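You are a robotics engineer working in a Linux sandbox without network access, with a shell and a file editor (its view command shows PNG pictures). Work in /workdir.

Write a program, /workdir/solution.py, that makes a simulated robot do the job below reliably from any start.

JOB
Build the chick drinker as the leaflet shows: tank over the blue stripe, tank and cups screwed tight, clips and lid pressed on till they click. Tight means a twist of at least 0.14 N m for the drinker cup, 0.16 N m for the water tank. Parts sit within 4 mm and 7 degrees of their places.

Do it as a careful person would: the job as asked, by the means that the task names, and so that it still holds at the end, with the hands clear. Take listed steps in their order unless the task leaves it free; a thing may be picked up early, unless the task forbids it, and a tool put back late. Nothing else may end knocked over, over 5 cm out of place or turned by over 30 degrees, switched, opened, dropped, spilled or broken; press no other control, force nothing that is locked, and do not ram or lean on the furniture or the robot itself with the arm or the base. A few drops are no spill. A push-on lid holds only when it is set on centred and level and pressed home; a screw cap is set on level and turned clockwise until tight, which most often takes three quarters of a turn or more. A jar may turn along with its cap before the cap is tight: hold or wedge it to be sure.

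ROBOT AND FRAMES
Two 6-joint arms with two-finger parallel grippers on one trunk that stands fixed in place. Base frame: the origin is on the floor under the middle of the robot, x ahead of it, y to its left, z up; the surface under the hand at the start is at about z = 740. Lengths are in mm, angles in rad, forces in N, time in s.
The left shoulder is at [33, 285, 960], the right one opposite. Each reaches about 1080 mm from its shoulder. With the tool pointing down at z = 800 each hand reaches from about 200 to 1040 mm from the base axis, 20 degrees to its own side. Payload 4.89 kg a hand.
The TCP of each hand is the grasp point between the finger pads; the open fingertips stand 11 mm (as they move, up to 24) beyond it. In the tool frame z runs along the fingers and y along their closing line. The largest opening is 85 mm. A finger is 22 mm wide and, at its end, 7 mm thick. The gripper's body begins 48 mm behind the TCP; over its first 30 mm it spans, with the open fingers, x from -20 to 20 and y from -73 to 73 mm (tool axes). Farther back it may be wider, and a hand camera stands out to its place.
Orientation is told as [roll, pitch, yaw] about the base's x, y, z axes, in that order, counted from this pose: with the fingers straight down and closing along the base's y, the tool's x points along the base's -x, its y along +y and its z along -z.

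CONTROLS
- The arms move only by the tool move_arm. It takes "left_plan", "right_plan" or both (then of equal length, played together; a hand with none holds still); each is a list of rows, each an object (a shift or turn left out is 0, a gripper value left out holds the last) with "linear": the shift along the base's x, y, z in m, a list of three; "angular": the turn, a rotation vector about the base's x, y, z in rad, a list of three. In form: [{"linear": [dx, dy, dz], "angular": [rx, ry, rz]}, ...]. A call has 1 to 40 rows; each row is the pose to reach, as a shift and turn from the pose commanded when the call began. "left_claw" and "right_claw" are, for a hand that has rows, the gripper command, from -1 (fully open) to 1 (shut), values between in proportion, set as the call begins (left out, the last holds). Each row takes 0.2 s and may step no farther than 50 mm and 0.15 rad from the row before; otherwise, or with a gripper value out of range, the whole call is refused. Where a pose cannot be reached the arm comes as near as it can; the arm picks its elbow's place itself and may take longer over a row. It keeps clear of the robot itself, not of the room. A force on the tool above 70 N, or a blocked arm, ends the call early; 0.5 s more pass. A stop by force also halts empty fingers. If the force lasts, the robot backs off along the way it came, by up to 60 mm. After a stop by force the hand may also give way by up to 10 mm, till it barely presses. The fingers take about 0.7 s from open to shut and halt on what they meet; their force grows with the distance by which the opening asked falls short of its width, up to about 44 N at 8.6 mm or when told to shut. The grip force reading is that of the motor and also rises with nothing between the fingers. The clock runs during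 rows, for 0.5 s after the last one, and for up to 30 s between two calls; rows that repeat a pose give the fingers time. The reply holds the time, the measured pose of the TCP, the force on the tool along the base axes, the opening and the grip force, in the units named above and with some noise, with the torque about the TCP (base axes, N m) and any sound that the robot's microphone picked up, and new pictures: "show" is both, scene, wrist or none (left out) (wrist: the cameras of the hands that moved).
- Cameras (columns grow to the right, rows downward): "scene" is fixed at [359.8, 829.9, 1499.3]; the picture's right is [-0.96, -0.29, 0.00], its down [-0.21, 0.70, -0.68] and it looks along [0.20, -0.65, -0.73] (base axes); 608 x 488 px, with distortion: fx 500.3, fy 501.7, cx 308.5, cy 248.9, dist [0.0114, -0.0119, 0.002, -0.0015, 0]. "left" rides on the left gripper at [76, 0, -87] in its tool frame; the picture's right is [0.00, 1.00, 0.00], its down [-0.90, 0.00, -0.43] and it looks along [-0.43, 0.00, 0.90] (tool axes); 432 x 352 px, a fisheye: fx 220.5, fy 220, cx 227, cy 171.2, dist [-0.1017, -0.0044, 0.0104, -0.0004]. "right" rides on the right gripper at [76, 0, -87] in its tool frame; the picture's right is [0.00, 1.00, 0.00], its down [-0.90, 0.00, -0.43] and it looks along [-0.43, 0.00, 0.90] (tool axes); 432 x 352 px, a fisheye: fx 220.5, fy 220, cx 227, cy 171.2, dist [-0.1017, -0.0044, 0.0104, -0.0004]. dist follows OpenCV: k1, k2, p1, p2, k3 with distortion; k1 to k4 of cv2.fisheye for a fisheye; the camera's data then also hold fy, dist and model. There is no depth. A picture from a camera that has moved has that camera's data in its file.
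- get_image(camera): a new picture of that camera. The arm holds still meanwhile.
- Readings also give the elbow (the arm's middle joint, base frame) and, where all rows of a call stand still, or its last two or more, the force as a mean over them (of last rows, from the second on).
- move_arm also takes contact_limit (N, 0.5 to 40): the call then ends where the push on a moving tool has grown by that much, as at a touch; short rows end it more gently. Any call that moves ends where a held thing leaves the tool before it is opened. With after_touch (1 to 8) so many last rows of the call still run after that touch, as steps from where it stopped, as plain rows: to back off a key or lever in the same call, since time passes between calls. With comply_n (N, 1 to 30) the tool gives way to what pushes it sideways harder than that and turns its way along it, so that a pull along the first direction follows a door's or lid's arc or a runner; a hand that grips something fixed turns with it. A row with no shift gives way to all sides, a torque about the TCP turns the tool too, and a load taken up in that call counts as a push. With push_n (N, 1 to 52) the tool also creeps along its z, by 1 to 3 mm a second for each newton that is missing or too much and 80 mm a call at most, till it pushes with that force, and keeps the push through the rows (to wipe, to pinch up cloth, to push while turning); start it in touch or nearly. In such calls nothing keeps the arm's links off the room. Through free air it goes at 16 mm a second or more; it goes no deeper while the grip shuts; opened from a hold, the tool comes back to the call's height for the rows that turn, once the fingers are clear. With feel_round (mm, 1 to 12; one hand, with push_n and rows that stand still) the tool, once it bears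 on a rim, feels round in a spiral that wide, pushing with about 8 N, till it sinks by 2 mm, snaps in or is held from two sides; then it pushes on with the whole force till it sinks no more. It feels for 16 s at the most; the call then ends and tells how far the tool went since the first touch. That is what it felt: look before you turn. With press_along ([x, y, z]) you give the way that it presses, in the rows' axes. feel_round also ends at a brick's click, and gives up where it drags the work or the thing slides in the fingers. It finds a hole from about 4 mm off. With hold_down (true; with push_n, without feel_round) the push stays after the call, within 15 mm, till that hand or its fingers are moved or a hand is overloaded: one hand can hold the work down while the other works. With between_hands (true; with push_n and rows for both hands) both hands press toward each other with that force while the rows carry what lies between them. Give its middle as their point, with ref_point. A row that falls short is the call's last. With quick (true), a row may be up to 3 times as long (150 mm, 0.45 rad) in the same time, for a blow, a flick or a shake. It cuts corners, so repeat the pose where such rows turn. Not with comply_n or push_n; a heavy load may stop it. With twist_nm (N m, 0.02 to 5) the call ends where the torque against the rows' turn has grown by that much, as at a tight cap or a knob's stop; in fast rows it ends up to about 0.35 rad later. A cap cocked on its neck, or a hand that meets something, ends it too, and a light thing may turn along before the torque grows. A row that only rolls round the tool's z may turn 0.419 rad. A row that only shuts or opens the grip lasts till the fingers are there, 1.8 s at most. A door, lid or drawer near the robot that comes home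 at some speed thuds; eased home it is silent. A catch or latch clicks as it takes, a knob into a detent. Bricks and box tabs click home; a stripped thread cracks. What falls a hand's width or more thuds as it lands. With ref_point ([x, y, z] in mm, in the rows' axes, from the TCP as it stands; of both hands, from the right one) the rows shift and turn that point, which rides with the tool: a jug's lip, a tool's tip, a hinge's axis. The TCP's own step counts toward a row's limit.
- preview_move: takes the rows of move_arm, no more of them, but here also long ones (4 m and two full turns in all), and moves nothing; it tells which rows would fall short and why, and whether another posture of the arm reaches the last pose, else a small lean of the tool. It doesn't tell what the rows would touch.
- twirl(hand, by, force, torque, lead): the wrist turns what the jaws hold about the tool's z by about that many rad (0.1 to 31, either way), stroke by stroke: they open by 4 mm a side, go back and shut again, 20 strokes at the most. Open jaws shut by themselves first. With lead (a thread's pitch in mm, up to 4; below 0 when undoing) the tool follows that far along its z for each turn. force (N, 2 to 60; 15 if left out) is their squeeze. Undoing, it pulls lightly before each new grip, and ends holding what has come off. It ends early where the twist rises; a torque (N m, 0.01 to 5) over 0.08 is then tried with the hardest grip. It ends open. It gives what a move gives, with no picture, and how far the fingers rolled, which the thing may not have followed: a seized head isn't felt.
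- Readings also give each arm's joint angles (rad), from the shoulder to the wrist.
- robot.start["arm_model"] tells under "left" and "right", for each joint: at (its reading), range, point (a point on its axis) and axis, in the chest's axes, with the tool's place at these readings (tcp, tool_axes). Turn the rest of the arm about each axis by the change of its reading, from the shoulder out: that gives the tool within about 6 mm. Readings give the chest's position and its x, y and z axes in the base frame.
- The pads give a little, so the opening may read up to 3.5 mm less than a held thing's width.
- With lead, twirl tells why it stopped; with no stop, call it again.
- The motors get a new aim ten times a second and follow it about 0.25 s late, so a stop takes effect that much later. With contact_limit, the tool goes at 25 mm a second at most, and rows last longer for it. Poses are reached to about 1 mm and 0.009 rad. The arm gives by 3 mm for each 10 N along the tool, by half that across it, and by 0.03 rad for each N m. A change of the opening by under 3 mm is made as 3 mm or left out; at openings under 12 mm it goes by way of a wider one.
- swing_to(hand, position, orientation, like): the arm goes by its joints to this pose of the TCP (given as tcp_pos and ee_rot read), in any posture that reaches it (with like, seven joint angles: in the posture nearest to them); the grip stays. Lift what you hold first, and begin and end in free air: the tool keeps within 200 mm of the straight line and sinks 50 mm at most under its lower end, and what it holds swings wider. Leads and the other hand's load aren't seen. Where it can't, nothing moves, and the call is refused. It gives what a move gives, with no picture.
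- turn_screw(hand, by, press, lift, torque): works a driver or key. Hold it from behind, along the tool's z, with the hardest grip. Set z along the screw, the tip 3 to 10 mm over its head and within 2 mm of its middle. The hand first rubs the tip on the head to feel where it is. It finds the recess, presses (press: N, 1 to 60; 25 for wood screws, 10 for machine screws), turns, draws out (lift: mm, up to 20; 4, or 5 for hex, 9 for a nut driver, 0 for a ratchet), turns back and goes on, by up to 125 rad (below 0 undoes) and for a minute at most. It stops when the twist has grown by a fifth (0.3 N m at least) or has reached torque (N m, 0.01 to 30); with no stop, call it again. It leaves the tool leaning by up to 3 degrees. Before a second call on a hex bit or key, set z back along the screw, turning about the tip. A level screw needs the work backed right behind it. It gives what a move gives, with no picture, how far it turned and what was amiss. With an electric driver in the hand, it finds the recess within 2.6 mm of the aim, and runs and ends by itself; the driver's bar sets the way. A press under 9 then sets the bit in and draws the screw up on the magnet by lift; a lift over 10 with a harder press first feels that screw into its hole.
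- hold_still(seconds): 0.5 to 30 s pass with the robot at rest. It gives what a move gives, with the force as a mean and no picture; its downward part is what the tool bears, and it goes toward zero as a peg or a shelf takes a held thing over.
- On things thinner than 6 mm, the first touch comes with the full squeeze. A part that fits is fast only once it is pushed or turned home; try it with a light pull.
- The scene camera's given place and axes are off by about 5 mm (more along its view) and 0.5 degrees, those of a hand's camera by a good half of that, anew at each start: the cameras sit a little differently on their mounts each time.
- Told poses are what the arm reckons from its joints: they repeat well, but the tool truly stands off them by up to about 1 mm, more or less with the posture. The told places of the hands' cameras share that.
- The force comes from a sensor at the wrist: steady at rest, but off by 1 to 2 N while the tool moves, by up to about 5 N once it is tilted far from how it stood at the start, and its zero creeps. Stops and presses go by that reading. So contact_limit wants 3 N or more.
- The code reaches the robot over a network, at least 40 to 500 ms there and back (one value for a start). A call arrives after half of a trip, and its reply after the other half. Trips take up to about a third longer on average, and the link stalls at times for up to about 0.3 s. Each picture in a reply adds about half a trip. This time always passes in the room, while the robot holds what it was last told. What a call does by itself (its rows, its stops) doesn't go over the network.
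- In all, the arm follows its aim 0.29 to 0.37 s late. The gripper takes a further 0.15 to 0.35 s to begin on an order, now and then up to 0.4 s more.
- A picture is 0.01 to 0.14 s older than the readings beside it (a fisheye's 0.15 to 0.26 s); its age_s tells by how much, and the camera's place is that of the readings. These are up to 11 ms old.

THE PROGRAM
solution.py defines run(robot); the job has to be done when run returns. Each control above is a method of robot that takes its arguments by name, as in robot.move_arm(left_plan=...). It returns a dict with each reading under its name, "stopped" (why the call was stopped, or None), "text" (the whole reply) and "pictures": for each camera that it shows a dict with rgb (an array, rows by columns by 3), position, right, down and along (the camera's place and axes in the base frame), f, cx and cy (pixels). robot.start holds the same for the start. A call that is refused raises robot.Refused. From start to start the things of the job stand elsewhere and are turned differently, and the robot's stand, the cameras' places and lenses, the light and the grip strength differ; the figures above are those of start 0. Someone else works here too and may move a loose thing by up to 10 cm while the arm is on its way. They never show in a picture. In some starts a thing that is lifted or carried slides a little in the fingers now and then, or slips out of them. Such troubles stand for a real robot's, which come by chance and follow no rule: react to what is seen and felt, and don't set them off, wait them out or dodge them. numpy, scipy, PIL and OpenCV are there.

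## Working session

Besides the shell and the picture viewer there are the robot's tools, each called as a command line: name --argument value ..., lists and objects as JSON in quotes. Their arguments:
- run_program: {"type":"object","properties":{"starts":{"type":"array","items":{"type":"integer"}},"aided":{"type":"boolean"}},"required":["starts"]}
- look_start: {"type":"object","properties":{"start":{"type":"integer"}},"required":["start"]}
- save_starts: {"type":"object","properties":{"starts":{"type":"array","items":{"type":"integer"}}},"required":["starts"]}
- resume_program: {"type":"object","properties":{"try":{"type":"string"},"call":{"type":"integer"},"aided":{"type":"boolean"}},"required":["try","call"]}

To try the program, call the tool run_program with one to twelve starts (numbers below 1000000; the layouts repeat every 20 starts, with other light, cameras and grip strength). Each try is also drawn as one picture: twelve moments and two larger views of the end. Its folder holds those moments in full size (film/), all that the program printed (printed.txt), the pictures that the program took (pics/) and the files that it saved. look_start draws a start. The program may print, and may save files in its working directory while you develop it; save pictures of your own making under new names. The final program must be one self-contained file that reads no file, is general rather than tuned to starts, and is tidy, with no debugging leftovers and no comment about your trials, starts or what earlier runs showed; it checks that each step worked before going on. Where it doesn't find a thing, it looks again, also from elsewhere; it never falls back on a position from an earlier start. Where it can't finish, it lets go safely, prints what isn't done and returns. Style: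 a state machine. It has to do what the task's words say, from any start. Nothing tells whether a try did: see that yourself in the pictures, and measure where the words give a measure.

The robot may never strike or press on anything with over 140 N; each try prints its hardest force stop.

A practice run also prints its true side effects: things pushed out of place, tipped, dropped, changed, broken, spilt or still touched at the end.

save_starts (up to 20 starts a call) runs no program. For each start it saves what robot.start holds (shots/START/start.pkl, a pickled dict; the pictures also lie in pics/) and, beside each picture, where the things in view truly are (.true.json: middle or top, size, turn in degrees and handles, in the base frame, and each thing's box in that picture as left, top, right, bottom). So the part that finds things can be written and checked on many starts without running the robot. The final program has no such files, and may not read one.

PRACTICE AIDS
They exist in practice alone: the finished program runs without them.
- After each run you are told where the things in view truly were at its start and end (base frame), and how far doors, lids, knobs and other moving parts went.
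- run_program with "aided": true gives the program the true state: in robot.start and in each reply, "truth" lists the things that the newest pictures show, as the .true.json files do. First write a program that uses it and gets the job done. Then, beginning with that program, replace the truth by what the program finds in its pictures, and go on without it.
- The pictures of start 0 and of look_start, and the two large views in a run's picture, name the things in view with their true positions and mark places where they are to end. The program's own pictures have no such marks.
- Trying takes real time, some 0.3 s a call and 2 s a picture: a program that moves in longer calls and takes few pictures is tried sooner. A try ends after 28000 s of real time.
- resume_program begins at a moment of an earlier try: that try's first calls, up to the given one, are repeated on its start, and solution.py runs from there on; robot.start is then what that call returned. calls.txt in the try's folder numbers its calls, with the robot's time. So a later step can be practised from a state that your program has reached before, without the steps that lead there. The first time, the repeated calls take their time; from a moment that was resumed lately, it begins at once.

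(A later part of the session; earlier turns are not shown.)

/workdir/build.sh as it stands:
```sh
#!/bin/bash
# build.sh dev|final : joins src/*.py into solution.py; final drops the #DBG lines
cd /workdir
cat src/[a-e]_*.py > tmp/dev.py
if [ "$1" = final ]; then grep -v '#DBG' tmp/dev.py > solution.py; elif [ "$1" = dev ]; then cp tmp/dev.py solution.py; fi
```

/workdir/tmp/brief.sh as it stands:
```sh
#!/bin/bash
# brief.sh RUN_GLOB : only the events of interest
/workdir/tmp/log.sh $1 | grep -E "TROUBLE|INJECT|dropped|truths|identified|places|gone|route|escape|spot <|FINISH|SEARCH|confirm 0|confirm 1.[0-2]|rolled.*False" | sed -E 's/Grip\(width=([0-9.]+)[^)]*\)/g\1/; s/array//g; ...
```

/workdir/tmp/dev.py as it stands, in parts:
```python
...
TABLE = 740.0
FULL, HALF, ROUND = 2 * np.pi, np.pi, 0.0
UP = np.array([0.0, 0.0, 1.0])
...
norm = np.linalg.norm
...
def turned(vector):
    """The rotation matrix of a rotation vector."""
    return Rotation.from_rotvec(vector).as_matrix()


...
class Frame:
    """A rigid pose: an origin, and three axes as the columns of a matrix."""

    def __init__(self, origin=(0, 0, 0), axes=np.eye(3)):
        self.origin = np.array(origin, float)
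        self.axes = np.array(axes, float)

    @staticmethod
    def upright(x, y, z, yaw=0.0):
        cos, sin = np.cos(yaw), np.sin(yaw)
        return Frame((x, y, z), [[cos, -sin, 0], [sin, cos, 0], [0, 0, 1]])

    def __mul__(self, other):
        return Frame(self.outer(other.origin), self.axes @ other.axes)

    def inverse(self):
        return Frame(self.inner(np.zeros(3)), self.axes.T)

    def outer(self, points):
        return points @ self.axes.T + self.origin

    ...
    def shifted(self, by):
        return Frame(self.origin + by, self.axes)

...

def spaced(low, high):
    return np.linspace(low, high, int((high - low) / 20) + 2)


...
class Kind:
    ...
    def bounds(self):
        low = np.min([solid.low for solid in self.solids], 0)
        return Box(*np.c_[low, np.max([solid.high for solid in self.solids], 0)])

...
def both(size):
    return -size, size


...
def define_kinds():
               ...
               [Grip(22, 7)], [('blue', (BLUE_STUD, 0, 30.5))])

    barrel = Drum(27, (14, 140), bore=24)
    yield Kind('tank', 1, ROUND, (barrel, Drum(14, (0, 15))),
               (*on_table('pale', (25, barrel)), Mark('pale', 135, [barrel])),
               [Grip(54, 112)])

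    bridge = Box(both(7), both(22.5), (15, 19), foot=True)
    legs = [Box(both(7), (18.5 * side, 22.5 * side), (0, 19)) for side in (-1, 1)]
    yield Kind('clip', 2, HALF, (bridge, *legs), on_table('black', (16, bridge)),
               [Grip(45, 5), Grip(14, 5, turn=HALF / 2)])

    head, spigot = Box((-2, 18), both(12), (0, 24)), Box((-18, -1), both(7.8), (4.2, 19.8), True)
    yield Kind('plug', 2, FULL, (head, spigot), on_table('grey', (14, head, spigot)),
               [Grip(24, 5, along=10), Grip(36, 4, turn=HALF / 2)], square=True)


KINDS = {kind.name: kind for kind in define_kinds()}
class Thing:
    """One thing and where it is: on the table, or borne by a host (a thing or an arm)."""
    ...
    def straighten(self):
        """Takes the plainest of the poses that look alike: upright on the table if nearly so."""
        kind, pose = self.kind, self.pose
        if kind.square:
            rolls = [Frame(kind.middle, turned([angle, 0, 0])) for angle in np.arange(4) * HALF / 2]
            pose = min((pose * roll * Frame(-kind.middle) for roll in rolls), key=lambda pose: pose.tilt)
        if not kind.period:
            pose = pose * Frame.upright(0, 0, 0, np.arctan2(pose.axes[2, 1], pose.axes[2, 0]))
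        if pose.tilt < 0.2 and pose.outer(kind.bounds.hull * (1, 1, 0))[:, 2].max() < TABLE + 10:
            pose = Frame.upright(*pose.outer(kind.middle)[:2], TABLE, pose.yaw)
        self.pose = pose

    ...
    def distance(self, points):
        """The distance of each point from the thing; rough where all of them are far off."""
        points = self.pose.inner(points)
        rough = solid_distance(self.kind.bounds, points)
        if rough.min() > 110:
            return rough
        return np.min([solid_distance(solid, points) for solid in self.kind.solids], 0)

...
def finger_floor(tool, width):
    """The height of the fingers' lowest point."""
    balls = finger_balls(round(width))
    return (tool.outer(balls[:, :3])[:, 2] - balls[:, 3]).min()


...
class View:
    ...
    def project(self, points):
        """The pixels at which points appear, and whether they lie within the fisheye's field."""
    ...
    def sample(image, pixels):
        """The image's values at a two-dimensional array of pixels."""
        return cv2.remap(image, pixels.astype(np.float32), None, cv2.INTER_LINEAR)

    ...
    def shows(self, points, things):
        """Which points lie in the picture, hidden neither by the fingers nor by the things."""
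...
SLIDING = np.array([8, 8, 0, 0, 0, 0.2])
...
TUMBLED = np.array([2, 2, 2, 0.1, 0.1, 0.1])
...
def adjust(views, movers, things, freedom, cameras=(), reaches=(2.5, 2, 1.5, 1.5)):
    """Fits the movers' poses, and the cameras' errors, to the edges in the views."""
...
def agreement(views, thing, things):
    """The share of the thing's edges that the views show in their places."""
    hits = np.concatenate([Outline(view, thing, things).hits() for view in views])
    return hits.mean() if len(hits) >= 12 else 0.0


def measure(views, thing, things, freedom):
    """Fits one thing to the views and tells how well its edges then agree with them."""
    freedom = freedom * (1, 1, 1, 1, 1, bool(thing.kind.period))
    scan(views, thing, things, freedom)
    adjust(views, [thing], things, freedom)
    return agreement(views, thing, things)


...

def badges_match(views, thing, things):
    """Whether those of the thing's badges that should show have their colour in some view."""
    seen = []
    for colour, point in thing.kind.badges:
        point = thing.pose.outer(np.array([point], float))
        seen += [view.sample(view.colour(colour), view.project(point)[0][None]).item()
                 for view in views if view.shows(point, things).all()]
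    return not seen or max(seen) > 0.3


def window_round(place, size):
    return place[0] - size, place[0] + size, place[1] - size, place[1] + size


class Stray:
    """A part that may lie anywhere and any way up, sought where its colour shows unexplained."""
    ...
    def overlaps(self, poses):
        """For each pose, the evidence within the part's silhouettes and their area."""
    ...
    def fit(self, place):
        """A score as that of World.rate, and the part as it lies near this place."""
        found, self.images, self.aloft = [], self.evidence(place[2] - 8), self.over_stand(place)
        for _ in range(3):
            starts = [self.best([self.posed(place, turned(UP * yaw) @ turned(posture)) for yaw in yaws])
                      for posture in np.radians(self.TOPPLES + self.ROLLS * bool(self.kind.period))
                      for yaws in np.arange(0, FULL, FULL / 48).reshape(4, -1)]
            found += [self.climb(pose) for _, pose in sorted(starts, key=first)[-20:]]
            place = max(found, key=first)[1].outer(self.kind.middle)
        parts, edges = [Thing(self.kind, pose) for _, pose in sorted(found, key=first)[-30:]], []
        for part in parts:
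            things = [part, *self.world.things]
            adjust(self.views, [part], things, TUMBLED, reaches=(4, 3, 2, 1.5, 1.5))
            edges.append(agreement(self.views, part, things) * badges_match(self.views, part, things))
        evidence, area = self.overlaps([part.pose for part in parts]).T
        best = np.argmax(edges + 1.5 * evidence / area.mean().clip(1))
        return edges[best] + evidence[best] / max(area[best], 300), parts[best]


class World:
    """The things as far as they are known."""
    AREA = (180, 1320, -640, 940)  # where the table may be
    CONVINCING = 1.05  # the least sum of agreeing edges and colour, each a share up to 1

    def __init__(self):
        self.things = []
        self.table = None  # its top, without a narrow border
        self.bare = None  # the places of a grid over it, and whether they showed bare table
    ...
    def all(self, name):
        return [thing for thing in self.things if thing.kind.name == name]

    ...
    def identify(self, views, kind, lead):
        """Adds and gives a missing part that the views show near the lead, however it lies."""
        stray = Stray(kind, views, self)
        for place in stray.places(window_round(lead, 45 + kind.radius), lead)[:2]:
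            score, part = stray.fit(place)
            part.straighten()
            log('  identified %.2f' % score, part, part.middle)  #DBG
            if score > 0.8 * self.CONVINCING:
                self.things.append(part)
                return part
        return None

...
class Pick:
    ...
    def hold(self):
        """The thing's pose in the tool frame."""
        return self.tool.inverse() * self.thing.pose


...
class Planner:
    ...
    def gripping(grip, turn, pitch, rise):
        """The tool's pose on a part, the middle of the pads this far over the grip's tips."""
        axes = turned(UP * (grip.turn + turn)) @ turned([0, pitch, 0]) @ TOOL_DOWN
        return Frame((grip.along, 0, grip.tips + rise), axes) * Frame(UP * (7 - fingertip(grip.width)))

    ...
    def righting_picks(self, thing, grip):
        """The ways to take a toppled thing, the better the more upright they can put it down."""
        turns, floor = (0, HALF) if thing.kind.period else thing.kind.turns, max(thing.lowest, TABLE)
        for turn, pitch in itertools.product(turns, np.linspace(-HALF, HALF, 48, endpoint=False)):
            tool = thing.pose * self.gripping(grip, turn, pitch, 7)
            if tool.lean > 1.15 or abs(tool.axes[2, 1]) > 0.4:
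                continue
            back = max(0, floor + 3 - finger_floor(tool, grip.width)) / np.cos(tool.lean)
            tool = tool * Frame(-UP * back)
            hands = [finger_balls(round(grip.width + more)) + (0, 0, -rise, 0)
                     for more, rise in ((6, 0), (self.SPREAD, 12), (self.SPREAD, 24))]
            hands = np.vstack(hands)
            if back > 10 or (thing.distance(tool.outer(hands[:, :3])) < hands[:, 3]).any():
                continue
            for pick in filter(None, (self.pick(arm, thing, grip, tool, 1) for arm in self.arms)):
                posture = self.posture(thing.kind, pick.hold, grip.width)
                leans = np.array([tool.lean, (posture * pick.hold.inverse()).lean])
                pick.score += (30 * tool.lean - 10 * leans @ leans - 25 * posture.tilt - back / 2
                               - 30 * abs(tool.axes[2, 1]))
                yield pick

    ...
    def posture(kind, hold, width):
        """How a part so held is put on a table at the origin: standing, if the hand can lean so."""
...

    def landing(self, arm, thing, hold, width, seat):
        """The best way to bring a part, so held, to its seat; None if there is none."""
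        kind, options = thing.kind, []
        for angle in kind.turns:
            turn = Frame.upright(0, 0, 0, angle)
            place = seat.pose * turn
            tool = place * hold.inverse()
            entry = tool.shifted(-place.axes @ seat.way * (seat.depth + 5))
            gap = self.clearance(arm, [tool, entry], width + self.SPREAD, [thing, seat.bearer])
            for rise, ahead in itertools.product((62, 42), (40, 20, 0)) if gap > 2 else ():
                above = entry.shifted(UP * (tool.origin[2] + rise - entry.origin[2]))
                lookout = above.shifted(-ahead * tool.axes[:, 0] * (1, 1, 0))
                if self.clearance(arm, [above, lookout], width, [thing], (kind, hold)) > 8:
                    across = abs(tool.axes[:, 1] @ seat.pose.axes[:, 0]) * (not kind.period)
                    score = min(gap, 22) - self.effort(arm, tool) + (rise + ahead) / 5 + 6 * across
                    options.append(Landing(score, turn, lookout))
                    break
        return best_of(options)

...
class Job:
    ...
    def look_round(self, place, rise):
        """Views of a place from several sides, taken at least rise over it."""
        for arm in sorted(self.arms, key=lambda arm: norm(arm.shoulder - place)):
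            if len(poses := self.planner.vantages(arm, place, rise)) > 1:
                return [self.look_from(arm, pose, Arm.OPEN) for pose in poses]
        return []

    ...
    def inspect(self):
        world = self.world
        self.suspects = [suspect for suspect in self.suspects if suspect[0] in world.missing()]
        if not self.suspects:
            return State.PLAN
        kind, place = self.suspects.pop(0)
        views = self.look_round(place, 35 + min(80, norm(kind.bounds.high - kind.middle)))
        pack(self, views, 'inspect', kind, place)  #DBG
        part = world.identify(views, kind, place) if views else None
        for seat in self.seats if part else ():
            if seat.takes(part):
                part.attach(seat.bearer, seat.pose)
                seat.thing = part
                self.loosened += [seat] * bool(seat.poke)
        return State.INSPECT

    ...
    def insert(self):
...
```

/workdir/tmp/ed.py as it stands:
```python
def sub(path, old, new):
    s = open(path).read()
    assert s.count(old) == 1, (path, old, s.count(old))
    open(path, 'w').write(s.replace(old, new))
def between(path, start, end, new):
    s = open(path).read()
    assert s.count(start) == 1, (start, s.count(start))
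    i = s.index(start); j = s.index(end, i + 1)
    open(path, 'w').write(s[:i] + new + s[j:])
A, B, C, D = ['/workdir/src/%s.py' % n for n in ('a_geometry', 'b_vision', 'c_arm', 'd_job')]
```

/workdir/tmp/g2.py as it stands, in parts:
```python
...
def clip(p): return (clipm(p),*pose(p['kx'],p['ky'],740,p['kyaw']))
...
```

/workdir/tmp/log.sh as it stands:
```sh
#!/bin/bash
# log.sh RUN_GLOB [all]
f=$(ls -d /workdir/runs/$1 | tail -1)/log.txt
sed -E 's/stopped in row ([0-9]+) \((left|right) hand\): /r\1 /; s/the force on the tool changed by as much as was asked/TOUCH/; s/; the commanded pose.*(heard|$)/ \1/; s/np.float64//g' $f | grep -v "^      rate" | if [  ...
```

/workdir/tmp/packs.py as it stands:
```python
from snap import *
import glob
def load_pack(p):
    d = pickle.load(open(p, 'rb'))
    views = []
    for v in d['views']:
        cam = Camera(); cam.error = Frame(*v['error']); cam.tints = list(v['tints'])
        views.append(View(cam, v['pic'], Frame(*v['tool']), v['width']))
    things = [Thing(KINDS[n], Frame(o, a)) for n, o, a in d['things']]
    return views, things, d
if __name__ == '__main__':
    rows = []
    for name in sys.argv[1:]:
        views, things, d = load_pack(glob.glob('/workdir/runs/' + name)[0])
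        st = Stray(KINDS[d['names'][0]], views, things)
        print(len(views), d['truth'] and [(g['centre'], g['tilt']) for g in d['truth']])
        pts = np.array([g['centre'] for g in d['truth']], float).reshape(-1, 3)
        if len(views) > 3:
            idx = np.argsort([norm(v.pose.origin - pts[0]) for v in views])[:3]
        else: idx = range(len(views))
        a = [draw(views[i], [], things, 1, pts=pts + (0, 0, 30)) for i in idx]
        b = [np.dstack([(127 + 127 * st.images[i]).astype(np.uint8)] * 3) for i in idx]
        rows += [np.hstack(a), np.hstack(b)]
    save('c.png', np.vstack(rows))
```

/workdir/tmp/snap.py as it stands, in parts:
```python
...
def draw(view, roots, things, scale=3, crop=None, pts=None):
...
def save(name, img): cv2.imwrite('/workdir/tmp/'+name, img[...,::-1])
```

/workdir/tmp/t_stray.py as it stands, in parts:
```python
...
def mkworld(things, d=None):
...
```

View /workdir/runs/021_start7/film.png

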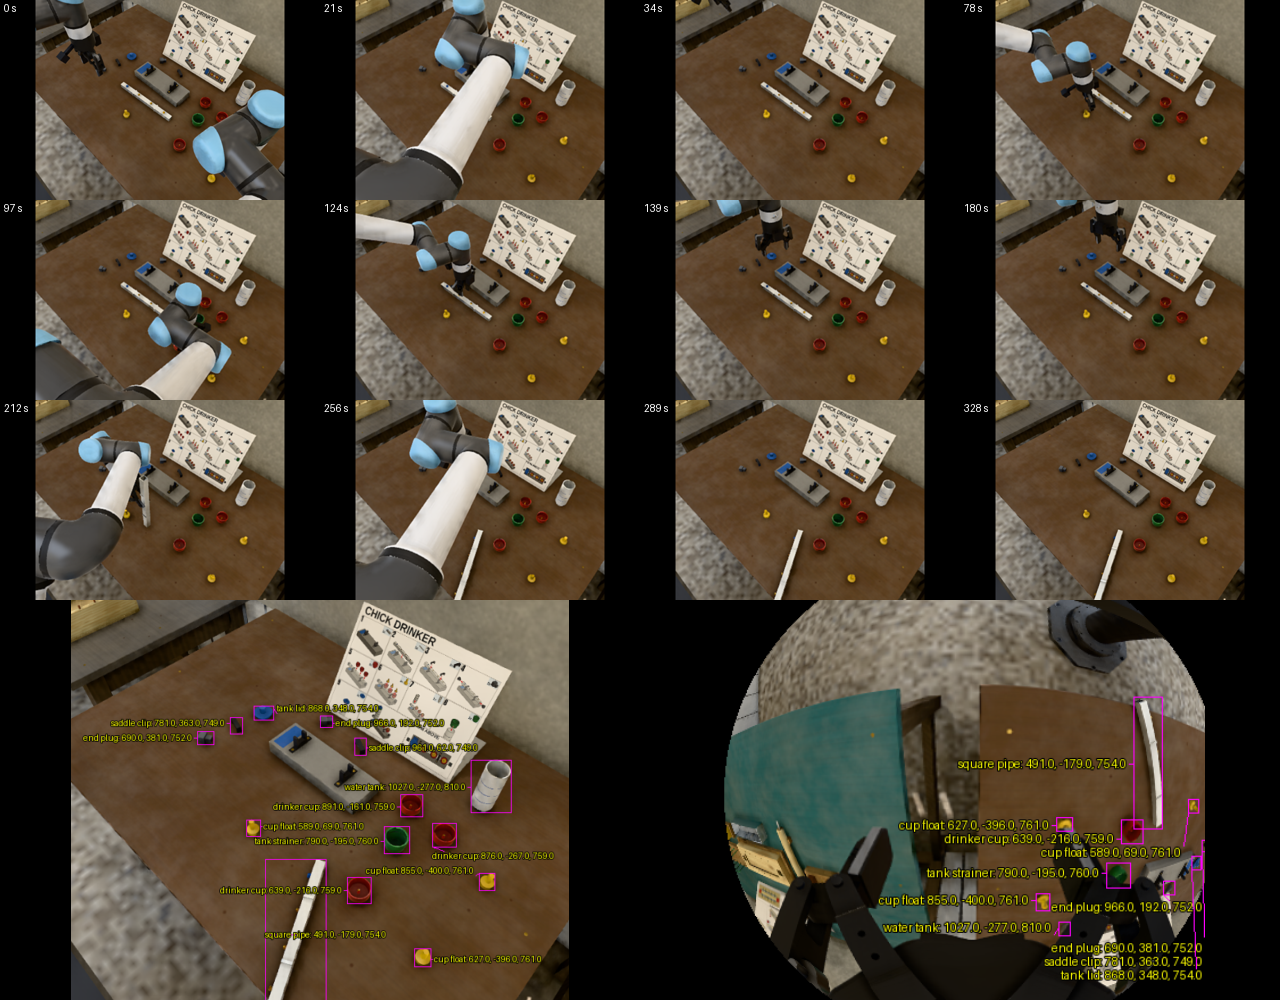

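```bash
cd /workdir; tmp/brief.sh 021_start4 170 | grep -v -E "^ places|SEARCH|dropped|route|suspects \[\(" | sed -E "s/ truths \[\('[a-z]+', /  truth /; s/\)\] suspects.*//; s/(pick [a-z]+) [a-z]+<[^>]*>/\1/" | awk '!(/^ pick/ && last ~ /^ pick/) {print} {last=$0}'
```

```text
 pick left g14 <974.9 351.4 769.7 y-0.113 t-0.120> score 11.6 spot <800.0 480.0 740.0 y2.618 t0.000>
TROUBLE the clip has left the fingers
  truth [800.0, 459.0, 749.0], 21.0, 180
 identified 1.04 clip<798.5 458.4 760.6 y0.357 t-0.042> [798.91 458.32 751.06]
 pick left g14 <792.7 473.0 768.5 y-1.213 t-0.677> score -38.6 spot <800.0 480.0 762.5 y0.096 t1.571>
  truth [799.0, 468.0, 762.0], -179.0, 90
 identified 0.86 clip<798.8 478.2 763.0 y-2.172 t1.580> [799.12 468.73 762.89]
 pick left g14 <799.5 463.9 779.3 y1.601 t-0.141> score 0.3 spot <800.0 480.0 746.4 y0.000 t0.290>
  truth [800.0, 475.0, 749.0], 180.0, 0
 identified 1.14 clip<799.8 474.7 740.0 y3.138 t0.000> [799.82 474.68 749.5 ]
INJECT clip <766.7 440.1 864.0 y0.253 t-0.944>
TROUBLE the clip has left the fingers
  truth [750.0, 360.0, 747.0], 148.0, 90
 identified 0.91 clip<739.9 361.0 748.5 y3.023 t1.601> [749.3 359.82 748.24]
 pick left g45 <754.7 359.3 766.4 y-0.119 t-0.161> score -33.0 spot <650.0 300.0 747.0 y1.571 t1.571>
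  truth [661.0, 300.0, 747.0], 180.0, 90
 identified 0.80 clip<650.2 300.3 748.1 y-0.014 t1.590> [659.67 300.21 747.92]
  truth [661.0, 300.0, 747.0], 180.0, 90
  truth [661.0, 300.0, 747.0], 180.0, 90
  truth [661.0, 300.0, 747.0], 180.0, 90
 identified 0.86 clip<650.2 300.2 748.8 y3.140 t1.606> [659.73 300.17 748.48]
 pick left g45 <673.8 300.1 766.9 y-0.001 t-0.558> score -6.9 spot <650.0 300.0 742.4 y1.571 t0.347>
  truth [651.0, 300.0, 749.0], 0.0, 0
 identified 1.07 clip<650.5 300.8 740.0 y3.127 t0.000> [650.48 300.8 749.5 ]
 pick left g14 <746.5 142.3 768.6 y0.221 t-0.000> score 13.3 spot <710.0 180.0 740.0 y3.142 t0.000>
INJECT clip <686.7 198.6 841.5 y-0.894 t-1.032>
TROUBLE the clip has left the fingers
  truth [616.0, 275.0, 749.0], 10.0, 180
 identified 0.98 clip<617.0 275.4 760.1 y-2.962 t-0.094> [616.16 275.14 750.66]
 pick right g45 <604.7 273.2 766.3 y0.179 t-0.561> score -36.6 spot <590.0 150.0 750.0 y-1.047 t1.571>
  truth [586.0, 157.0, 747.0], -61.0, 90
 identified 0.81 clip<590.4 147.8 748.8 y2.084 t1.617> [585.76 156.04 748.4 ]
 identified 0.82 clip<590.3 147.8 748.1 y2.082 t1.571> [585.66 156.08 748.06]
  truth [586.0, 157.0, 747.0], -61.0, 90
 identified 0.70 clip<590.3 148.2 747.4 y2.092 t1.535> [585.57 156.47 747.73]
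 identified 0.69 clip<590.3 148.2 747.2 y2.092 t1.526> [585.6 156.44 747.62]
  truth [586.0, 157.0, 747.0], -61.0, 90
  truth [586.0, 157.0, 747.0], -61.0, 90
  truth [586.0, 157.0, 747.0], -61.0, 90
 identified 0.68 clip<744.4 124.4 876.3 y-1.341 t0.731> [750.77 124. 883.39]
  truth [586.0, 157.0, 747.0], -61.0, 90
 identified 0.89 clip<590.6 148.0 747.9 y-1.065 t1.569> [586.02 156.29 747.94]
 pick right g45 <577.8 170.7 766.4 y2.077 t-0.653> score 1.2 spot <590.0 150.0 741.5 y-2.094 t0.216>
  truth [590.0, 151.0, 749.0], 121.0, 0
 identified 1.03 clip<589.5 150.6 740.0 y-1.033 t0.000> [589.49 150.59 749.5 ]
INJECT plug <936.3 468.0 848.4 y-0.951 t-0.869>
TROUBLE the plug has left the fingers
  truth [1004.0, 361.0, 752.0], -30.0, 90
 identified 1.06 plug<1003.8 361.1 740.0 y-0.520 t0.000> [1003.8 361.07 752. ]
 pick left g24 <1009.0 358.1 770.3 y2.622 t-0.250> score 5.5 spot <830.0 480.0 740.0 y-1.047 t0.000>
INJECT plug <854.3 432.0 882.9 y2.084 t-0.790>
TROUBLE the plug has left the fingers
  truth [728.0, 428.0, 752.0], 23.0, 90
 identified 0.89 plug<726.8 427.0 740.0 y0.416 t0.000> [726.81 427.01 752. ]
 escape [8.49 8.49 0. ]
INJECT cup <724.0 6.7 864.5 y0.883 t-0.787>
TROUBLE the cup has left the fingers
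  truth [760.0, 42.0, 759.0], 39.0, 0
 identified 1.33 cup<759.6 42.4 740.0 y1.573 t0.000> [759.64 42.44 759. ]
 pick right g50 <746.0 -268.2 780.1 y0.785 t-0.000> score 21.9 spot <620.0 -120.0 740.0 y-0.000 t0.000>
INJECT cup <600.5 -81.6 876.9 y-1.214 t-1.061>
TROUBLE the cup has left the fingers
  truth [584.0, -40.0, 759.0], -180.0, 180
 identified 1.25 cup<583.1 -39.0 778.1 y-1.367 t-0.005> [583.08 -38.93 759.1 ]
 pick left g50 <582.3 -51.9 764.0 y-1.629 t-0.790> score -33.2 spot <590.0 -90.0 768.0 y-1.286 t1.656>
  truth [598.0, -77.0, 759.0], 126.0, 0
 identified 1.37 cup<596.9 -75.9 740.0 y1.932 t0.000> [596.91 -75.91 759. ]
 pick right g50 <954.0 -286.3 780.1 y0.785 t-0.000> score 18.0 spot <650.0 -90.0 740.0 y-0.000 t0.000>
INJECT cup <671.4 -75.0 850.0 y-1.349 t-0.785>
TROUBLE the cup has left the fingers
  truth [652.0, -85.0, 762.0], -44.0, 54
 identified 1.48 cup<665.0 -76.2 751.3 y0.556 t0.975> [651.66 -84.5 761.94]
 pick left g50 <641.2 -91.0 778.2 y-2.586 t-0.451> score 13.6 spot <650.0 -90.0 740.0 y1.571 t0.000>
  truth [650.0, -91.0, 759.0], -7.0, 0
 identified 1.13 cup<627.6 -97.6 757.4 y-2.799 t1.245> [644.52 -91.54 763.49]
 pick left g50 <658.5 -86.5 776.9 y0.343 t-0.590> score 10.0 spot <620.0 -90.0 740.0 y2.094 t0.000>
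  truth [652.0, -88.0, 759.0], -25.0, 0
 identified 1.34 cup<651.4 -87.5 740.0 y2.483 t0.000> [651.4 -87.49 759. ]
INJECT float <715.1 92.1 889.5 y-2.262 t-0.771>
TROUBLE the float has left the fingers
  truth [766.0, -8.0, 751.0], 63.0, 103
 identified 1.23 float<747.0 4.3 755.5 y2.577 t-1.355> [764.29 -6.65 750.96]
INJECT float <575.5 -1.1 902.8 y-0.549 t-0.965>
TROUBLE the float has left the fingers
  truth [481.0, -13.0, 751.0], 44.0, 103
 identified 1.05 float<459.8 -6.2 756.0 y2.849 t-1.346> [479.37 -12.1 751.36]
 pick right g30 <760.6 -4.3 767.9 y2.577 t-0.347> score -2.7 spot <680.0 -30.0 744.3 y-1.047 t0.290>
  truth [682.0, -32.0, 761.0], -172.0, 0
 identified 1.34 float<680.6 -30.8 740.0 y-0.232 t0.000> [680.65 -30.82 761. ]
 pick left g30 <485.3 -13.9 763.6 y-0.293 t-1.010> score 2.5 spot <470.0 0.0 741.3 y2.618 t0.085>
  truth [470.0, 1.0, 761.0], 128.0, 0
 identified 1.34 float<469.7 0.4 740.0 y-1.104 t0.000> [469.73 0.4 761. ]
INJECT float <468.6 3.7 896.6 y1.646 t-0.923>
TROUBLE the float has left the fingers
  truth [448.0, 100.0, 751.0], 124.0, 103
 identified 1.22 float<464.0 112.5 757.5 y0.667 t-1.345> [447.91 99.8 752.77]
 pick left g30 <447.1 99.2 766.5 y0.667 t-0.749> score 4.2 spot <470.0 120.0 743.7 y0.524 t0.000>
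  truth [468.0, 119.0, 761.0], 143.0, 0
 identified 1.34 float<467.9 118.8 740.0 y1.403 t0.000> [467.91 118.85 761. ]
 pick right g54 <905.3 -152.5 871.4 y0.785 t-0.000> score 18.7 spot <680.0 -30.0 740.0 y0.524 t0.000>
TROUBLE the tank has left the fingers
  truth [680.0, -30.0, 810.0], 49.0, 0
 identified 1.57 tank<679.5 -29.5 740.0 y2.888 t0.000> [679.52 -29.51 810. ]
TROUBLE the tank has left the fingers
  truth [678.0, -30.0, 810.0], 49.0, 0
 identified 1.52 tank<677.6 -29.2 740.0 y2.439 t0.000> [677.64 -29.18 810. ]
TROUBLE the tank has left the fingers
  truth [678.0, -31.0, 810.0], 53.0, 0
 identified 1.50 tank<677.0 -30.0 740.0 y2.292 t0.000> [677.03 -30.05 810. ]
INJECT strainer <916.9 127.6 898.1 y-2.462 t-1.028>
TROUBLE the strainer has left the fingers
  truth [1002.0, 128.0, 766.0], 65.0, 79
 identified 1.62 strainer<982.6 132.7 762.9 y2.883 t1.376> [1001.54 127.71 766.82]
FINISH strainer
```

```bash
cd /workdir; tmp/log.sh 021_start4 all | grep -B5 "TROUBLE the tank" | cut -c1-170;  grep -c . runs/021_start4/log.txt; python3 - <<'E'
import re,glob
for p in sorted(glob.glob('/workdir/runs/021_start4/inspect*.pkl'))[:0]: print(p)
E
ls runs/021_start4/inspect*.pkl | sed 's/.*inspect//' | tr '\n' ' '
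```

```text
    #1284 3284s l <679.4 -30.2 913.4 y-1.307 t-0.000> w68.4 F [1.9 0.7 0.9] T [-0.15  0.23  0.  ]  
    #1285 3285s l <679.9 -31.4 913.6 y-1.307 t-0.000> w68.4 F [2.1 1.4 0.4] T [-0.26  0.27  0.  ]  
    #1286 3288s l <680.2 -31.6 871.6 y-1.307 t-0.000> w68.4 F [1.6 1.6 1. ] T [-0.26  0.21  0.03] {'contact_limit': 8} 
    #1287 3291s l <680.2 -31.6 871.6 y-1.307 t-0.000> w54.0 F [1.6 1.7 0.5] T [-0.28  0.2   0.02]  
    #1288 3292s l <679.5 -31.2 939.0 y-1.307 t-0.004> w34.4 F [1.4 1.8 0.1] T [-0.27  0.15  0.  ]  r4 the held thing left the tool 
TROUBLE the tank has left the fingers
--
    #1313 3359s l <679.2 -30.4 871.2 y-1.298 t-0.004> w68.4 F [1.9 1.2 0.7] T [-0.2   0.21  0.04] {'contact_limit': 8} 
    #1314 3361s l <679.0 -30.7 871.3 y-1.298 t-0.006> w53.2 F [1.6 1.3 0.9] T [-0.18  0.18  0.03]  
    #1315 3363s l <678.9 -31.0 938.9 y-1.307 t-0.004> w53.2 F [ 1.6  0.8 -0.3] T [-0.14  0.18  0.01]  
ALIGN tank
    #1316 3365s l <679.6 -31.2 1040.9 y-1.307 t-0.002> w42.8 F [1.4 1.6 0.2] T [-0.26  0.14  0.02]  r5 the held thing left the tool 
TROUBLE the tank has left the fingers
--
    #1339 3428s l <677.7 -30.3 913.3 y-1.222 t-0.005> w68.0 F [1.6 1.5 0.9] T [-0.24  0.2   0.03]  
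    #1340 3430s l <677.8 -30.3 913.4 y-1.222 t-0.005> w68.0 F [1.5 1.7 0.9] T [-0.26  0.17  0.03]  
    #1341 3432s l <678.1 -30.7 871.2 y-1.222 t-0.005> w68.0 F [2.4 1.  0.5] T [-0.17  0.31  0.01] {'contact_limit': 8} 
    #1342 3435s l <678.1 -30.6 871.3 y-1.222 t-0.005> w54.0 F [2.5 0.9 0.8] T [-0.15  0.31  0.01]  
    #1343 3437s l <677.9 -31.0 939.6 y-1.230 t-0.004> w43.2 F [1.9 1.1 0.8] T [-0.18  0.25 -0.01]  r4 the held thing left the tool 
TROUBLE the tank has left the fingers
2450
105.pkl 1054.pkl 1103.pkl 1134.pkl 1188.pkl 1215.pkl 1243.pkl 1305.pkl 1333.pkl 136.pkl 1361.pkl 1433.pkl 167.pkl 196.pkl 225.pkl 237.pkl 244.pkl 277.pkl 306.pkl 372.pkl 404.pkl 437.pkl 443.pkl 450.pkl 457.pkl 490.pkl 526.pkl 575.pkl 662.pkl 706.pkl 790.pkl 827.pkl 915.pkl 947.pkl 980.pkl 
```

```bash
cd /workdir; cat > tmp/t_crop2.py <<'E'
from t_stray import *
rows = []
for name in sys.argv[1:]:
    views, things, d = load_pack(glob.glob('/workdir/runs/' + name)[0])
    c = min((np.array(g['centre']) for g in d['truth']), key=lambda c: norm(c - d['place']))
    world = mkworld(things, d); kind = KINDS[d['names'][0]]
    score, part = Stray(kind, views, world).fit(c.astype(float)); print(score, part)
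    row = []
    for v in views:
        p = v.project(c)[0].astype(int); x0 = int(np.clip(p[0]-36, 0, 432-72)); y0 = int(np.clip(p[1]-36, 0, 352-72))
        v.lens['rgb'] = (255*(v.lens['rgb']/255)**0.6).astype(np.uint8)
        row += [draw(v, [], [], 3, (x0, y0, x0+72, y0+72)), draw(v, [part], [part], 3, (x0, y0, x0+72, y0+72))]
    rows.append(np.hstack(row))
save('c.png', np.vstack(rows))
E
python3 tmp/t_crop2.py 021_start4/inspect{105,136,196,404}.pkl
```

```text
1.0504608477883601 clip<798.7 458.5 760.5 y-2.786 t-0.034>
0.8601745710307511 clip<798.7 478.3 763.0 y-2.298 t1.582>
0.9123569156636437 clip<739.9 360.9 748.6 y-0.118 t1.604>
0.8127812181730332 clip<590.3 147.8 748.1 y2.081 t1.573>
```

View /workdir/tmp/c.png

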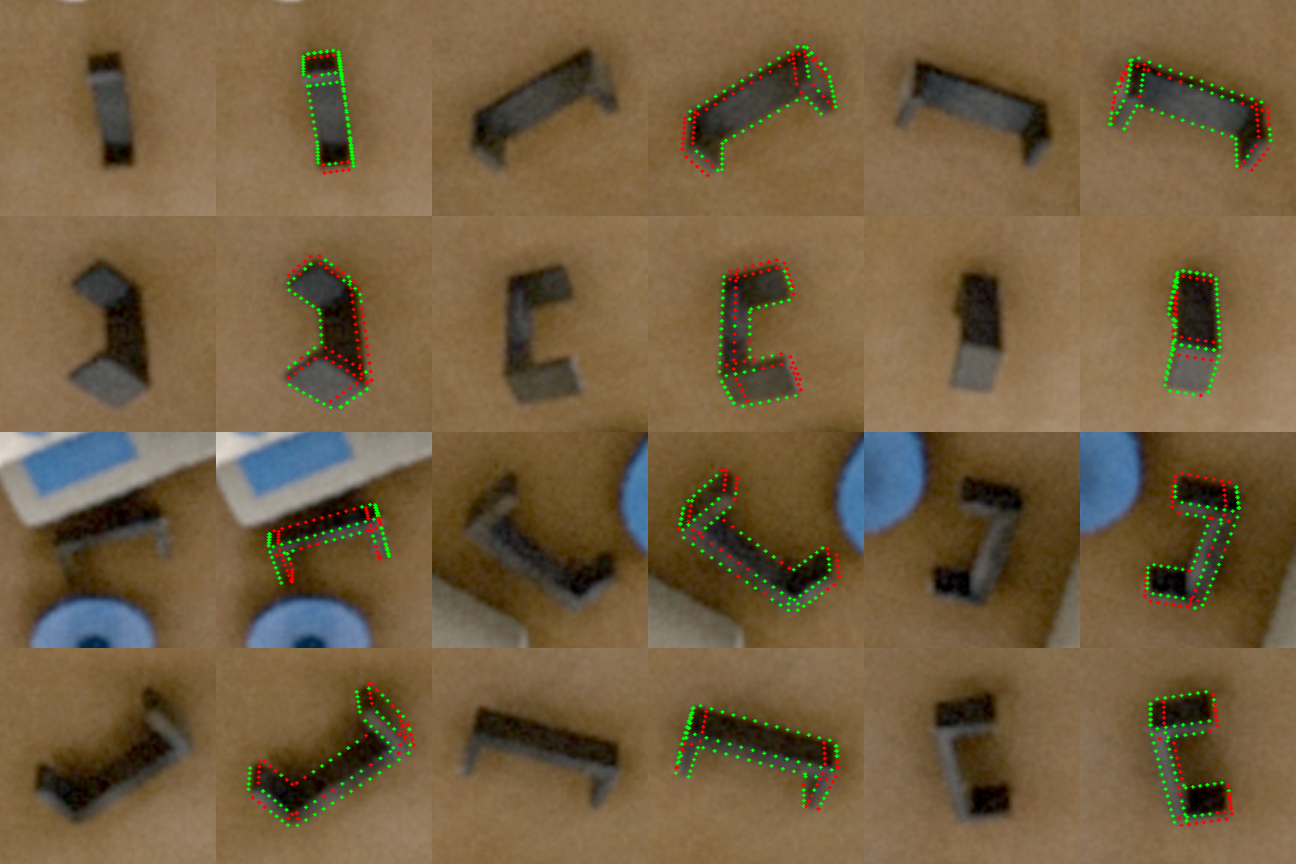

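```bash
cd /workdir; python3 - <<'E'
import sys; sys.path.insert(0,'tmp')
from ed import *
sub(A, """def spaced(low, high):""", """def quarter_rolls(middle):
    \"\"\"The four poses that a thing takes as it is rolled about a line along x through this point.\"\"\"
    return [Frame(middle, turned([angle, 0, 0])) * Frame(-middle) for angle in np.arange(4) * HALF / 2]


def spaced(low, high):""")
sub(A, """            rolls = [Frame(kind.middle, turned([angle, 0, 0])) for angle in np.arange(4) * HALF / 2]
            pose = min((pose * roll * Frame(-kind.middle) for roll in rolls), key=lambda pose: pose.tilt)
""", """            pose = min((pose * roll for roll in quarter_rolls(kind.middle)), key=lambda pose: pose.tilt)
""")
sub(A, "(18.5 * side, 22.5 * side)", "(19.3 * side, 22.5 * side)")
between(B, "def badges_match(views, thing, things):", "def window_round", '''def badges_match(views, thing, things, hidden=1.0):
    """Whether a badge of the thing has its colour in some view; hidden if none should show."""
    seen = []
    for colour, point in thing.kind.badges:
        point = thing.pose.outer(np.array([point], float))
        seen += [view.sample(view.colour(colour), view.project(point)[0][None]).item()
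                 for view in views if view.shows(point, things).all()]
    return max(seen) > 0.3 if seen else hidden


''')
between(B, "        parts, edges = [Thing(self.kind, pose) for _, pose in sorted(found", "class World", '''        parts = [Thing(self.kind, pose) for _, pose in sorted(found, key=first)[-30:]]
        for part in parts:
            adjust(self.views, [part], [part, *self.world.things], TUMBLED, reaches=(4, 3, 2, 1.5, 1.5))
        for yaws in np.arange(0, FULL, FULL / 96).reshape(2, -1):
            parts.append(Thing(self.kind, self.best([Frame.upright(*place[:2], TABLE, yaw) for yaw in yaws])[1]))
            measure(self.views, parts[-1], [parts[-1], *self.world.things], SLIDING)
        merits = np.array([self.merit(part) for part in parts])
        evidence, area = self.overlaps([part.pose for part in parts]).T
        best = np.argmax(merits + 1.5 * evidence / area.mean().clip(1))
        return merits[best] + evidence[best] / max(area[best], 300), parts[best]

    def merit(self, part):
        """How well the part's edges agree; less if it hovers or is sunk, more if it is upright."""
        things, points = [part, *self.world.things], part.pose.outer(self.kind.hull)
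        height = points[:, 2].min() - TABLE
        gap = min([height] + [thing.distance(points).min() for thing in self.world.things])
        badges = badges_match(self.views, part, things, 0.75)
        return (agreement(self.views, part, things) * (badges if self.kind.badges else 1)
                - max(0, -height - 2.5, gap - 6) / 20 + 0.1 * (part.pose.tilt < 0.1))


''')
sub(B, "score > 0.8 * self.CONVINCING", "score > 0.65 * self.CONVINCING")
between(C, "        turns, floor = (0, HALF) if thing.kind.period", "            if tool.lean > 1.15", '''        turns, floor = (0, HALF) if thing.kind.period else thing.kind.turns, max(thing.lowest, TABLE)
        if thing.kind.name == 'pipe':
            tools = [roll * self.gripping(grip, turn, 0, 13.5)
                     for roll in quarter_rolls(UP * grip.width / 2) for turn in turns]
        else:
            tools = [self.gripping(grip, turn, pitch, 7)
                     for pitch in np.linspace(-HALF, HALF, 48, endpoint=False) for turn in turns]
        for tool in (thing.pose * tool for tool in tools):
''')
between(C, "    @staticmethod\n    def posture", "    def landing", '''    def posture(self, kind, hold, width):
        """How a part so held is put on a table at the origin.

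        It stands, or falls upright, if the hand can lean far enough; else it is laid on its side.
        """
        tool = hold.inverse()
        axis, leans, steady = tool.axes[:, 1], (-0.7, 1.15), min(0.5, 13 / kind.bounds.high[2])
        if kind.name == 'pipe' and abs(tool.axes[2, 0]) < 0.01:
            axis, leans, steady = tool.axes[:, 0], both(0.95), 0.7
        lean = np.arctan2(np.cross(axis, tool.axes[:, 2])[2], -tool.axes[2, 2])
        tilt = lean - np.clip(lean, *leans)
        if abs(tilt) > steady:
            tilt = np.copysign(max(abs(tilt), HALF / 2), tilt)
        pose = Frame(axes=turned(-tilt * axis))
        fingers = min(finger_floor(pose * tool, width + more) for more in (0, self.SPREAD))
        return pose.shifted(-UP * min(pose.outer(kind.hull)[:, 2].min(), fingers - 2.4))

''')
sub(D, "views = self.look_round(place, 35 + min(80, norm(kind.bounds.high - kind.middle)))", """rise = 35 + min(80, norm(kind.bounds.high - kind.middle))
        views = self.look_round(place, max(rise, TABLE + kind.bounds.high[2] + 50 - place[2]))""")
E
./build.sh; python3 tmp/t_stray.py '021_start7/inspect*.pkl' '019*/drop*.pkl' '020_start4/inspect1[78]*' | grep -v wide > tmp/o2.txt &  python3 tmp/t_stray.py '021_start4/inspect*.pkl'  > tmp/o1.txt; wait; cat tmp/o2.txt tmp/o1.txt | sed -E "s/[0-9.]+s( |$)//; s/[][',()]//g; s/ +/ /g; s/^0//; s/inspect//"
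```

```text
21_7/068 pipe fit 1.48 0.6 -0.8 0. tilt 0/0 
21_7/129 pipe fit 1.56 1.1 -0.7 0.6 tilt 89/90 -> right 22 score -4 lean 0.01 tilt 0.62 lean 0.95
19_12/drop00_clip clip fit 1.34 -0.4 -1.2 0.5 tilt 0/0 
19_12/drop01_plug plug fit 0.98 0.5 -0.5 2.5 tilt 88/90 -> left 24 score 3 lean 0.76 tilt 0.09 lean 0.70
19_12/drop02_strainer strainer fit 1.74 1.4 -0.7 0. tilt 0/0 
19_12/drop04_clip clip fit 1.37 0.7 0. 0.5 tilt 0/0 
19_12/drop05_float float fit 1.55 1.4 -0.3 0. tilt 0/0 
19_12/drop06_plug plug fit 1.21 1.2 -0.4 1.6 tilt 57/90 -> left 24 score 15 lean 0.48 tilt 0.00 lean 0.52
19_12/drop12_cup cup fit 1.29 -0. -0.9 1.2 tilt 90/90 -> right 50 score -6 lean 0.66 tilt 0.00 lean 0.92
19_4/drop01_cup cup fit 1.32 -0.8 0.7 -1. tilt 55/54 -> right 50 score 16 lean 0.57 tilt 0.00 lean 0.39
19_4/drop02_float float fit 1.13 -0.3 -0.9 0.6 tilt 106/103 -> right 30 score -7 lean 0.42 tilt 0.29 lean 1.15
19_4/drop04_lid lid fit 1.81 -1.1 0.9 0. tilt 0/0 
19_7/drop00_plug plug fit 1.24 0.1 -0.3 0. tilt 0/180 
19_7/drop02_float float fit 1.48 0.7 -0.2 0. tilt 0/0 
19_7/drop04_lid lid fit 1.81 0.2 -0.2 0. tilt 0/0 
19_7/drop05_strainer strainer fit 1.13 0.2 0.2 -1.5 tilt 173/180 -> right 54 score -37 lean 0.41 tilt 1.92 lean 0.70
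19_7/drop06_float float fit 1.52 0.5 -0.4 0. tilt 0/0 
19_7/drop07_cup cup fit 1.40 1. -1.1 0.8 tilt 54/55 -> right 50 score 9 lean 0.43 tilt 0.00 lean 0.52
19_7/drop08_cup cup fit 1.37 0.8 -1. 1. tilt 89/89 -> None
19_7/drop09_float float fit 1.47 0.3 -0.2 0. tilt 0/0 
19_7/drop10_cup cup fit 1.49 -0.3 -1.1 0. tilt 0/0 
20_4/173 clip fit 1.02 -0.5 -0. 2.5 tilt 174/180 -> right 14 score -38 lean 0.65 tilt 1.57 lean 0.92
20_4/180 clip fit 1.48 -0.9 -0.5 0.5 tilt 0/0 
21_4/105 clip fit 1.08 -1.2 -0.5 2.2 tilt 177/180 -> left 14 score -41 lean 0.65 tilt 1.79 lean 0.70
21_4/1054 float fit 1.23 -1.7 1.4 -0. tilt 102/103 -> right 30 score -9 lean 0.35 tilt 0.29 lean 1.15
21_4/1103 float fit 1.05 -1.6 0.9 0.4 tilt 102/103 -> left 30 score 3 lean 1.01 tilt 0.09 lean 0.70
21_4/1134 float fit 1.44 -1.4 1.2 0. tilt 0/0 
21_4/1188 float fit 1.44 -0.3 -0.6 0. tilt 0/0 
21_4/1215 float fit 1.22 -0.1 -0.2 1.8 tilt 102/103 -> right 30 score 5 lean 0.75 tilt 0.00 lean 1.05
21_4/1243 float fit 1.44 -0.1 -0.2 0. tilt 0/0 
21_4/1305 tank fit 1.67 -0.5 0.5 0. tilt 0/0 
21_4/1333 tank fit 1.62 -0.4 0.8 0. tilt 0/0 
21_4/136 clip fit 0.91 0.2 0.7 0.9 tilt 90/90 -> left 14 score -3 lean 0.14 tilt 0.29 lean 1.15
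21_4/1361 tank fit 1.60 -1. 1. 0. tilt 0/0 
21_4/1433 strainer fit 1.62 -0.5 -0.3 0.8 tilt 78/79 -> None
21_4/167 clip fit 1.24 0.3 -0.5 0.5 tilt 0/0 
21_4/196 clip fit 0.90 -0.6 -0.3 1. tilt 90/90 -> left 45 score -30 lean 0.14 tilt 1.57 lean 0.13
21_4/225 clip fit 0.77 -1.2 0.4 1.1 tilt 91/90 -> left 45 score 0 lean 0.55 tilt 0.35 lean 0.70
21_4/237 clip NEGATIVE None
21_4/244 clip NEGATIVE None
21_4/277 clip fit 0.89 -1.4 0.1 1.4 tilt 91/90 -> left 45 score -0 lean 0.55 tilt 0.35 lean 0.70
21_4/306 clip fit 1.18 -0.4 0.5 0.5 tilt 0/0 
21_4/372 clip fit 0.97 0.1 0.4 1.9 tilt 174/180 -> left 45 score -32 lean 0.55 tilt 1.57 lean 0.92
21_4/404 clip fit 0.80 -0.1 -1. 1.4 tilt 93/90 -> left 45 score 0 lean 0.72 tilt 0.00 lean 0.92
21_4/437 clip fit 0.73 -0.3 -0.6 1.2 tilt 89/90 -> left 45 score 1 lean 0.64 tilt 0.00 lean 0.92
21_4/443 clip NEGATIVE None
21_4/450 clip NEGATIVE None
21_4/457 clip NEGATIVE -2.54 None
21_4/490 clip fit 0.92 -0.1 -0.8 1. tilt 90/90 -> left 45 score 1 lean 0.66 tilt 0.00 lean 0.92
21_4/526 clip fit 1.17 -0.3 -0.4 0.5 tilt 0/0 
21_4/575 plug fit 1.16 -0.2 0.1 0. tilt 0/90 
21_4/662 plug fit 1.03 -0.4 0. 0. tilt 0/90 
21_4/706 cup fit 1.43 -0.4 0.4 0. tilt 0/0 
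21_4/790 cup fit 1.25 -0.9 1.1 0.1 tilt 179/180 -> right 50 score -33 lean 0.66 tilt 1.57 lean 0.92
21_4/827 cup fit 1.47 -1.1 1.1 0. tilt 0/0 
21_4/915 cup fit 1.48 -0.3 0.5 -0.1 tilt 55/54 -> right 50 score 16 lean 0.45 tilt 0.00 lean 0.52
21_4/947 cup fit 1.39 -0.5 0.8 0. tilt 0/0 
21_4/980 cup fit 1.44 -0.2 0.2 0. tilt 0/0 
```

```bash
cd /workdir; ./build.sh dev; ls runs/021_start7 | grep -v pkl; du -sh runs; df -h /workdir | tail -1
```

```text
calls.txt
film
film.png
log.txt
pics
printed.txt
solution.py
1.1G	runs
/dev/vda        252G  2.5G   79G   4% /
```

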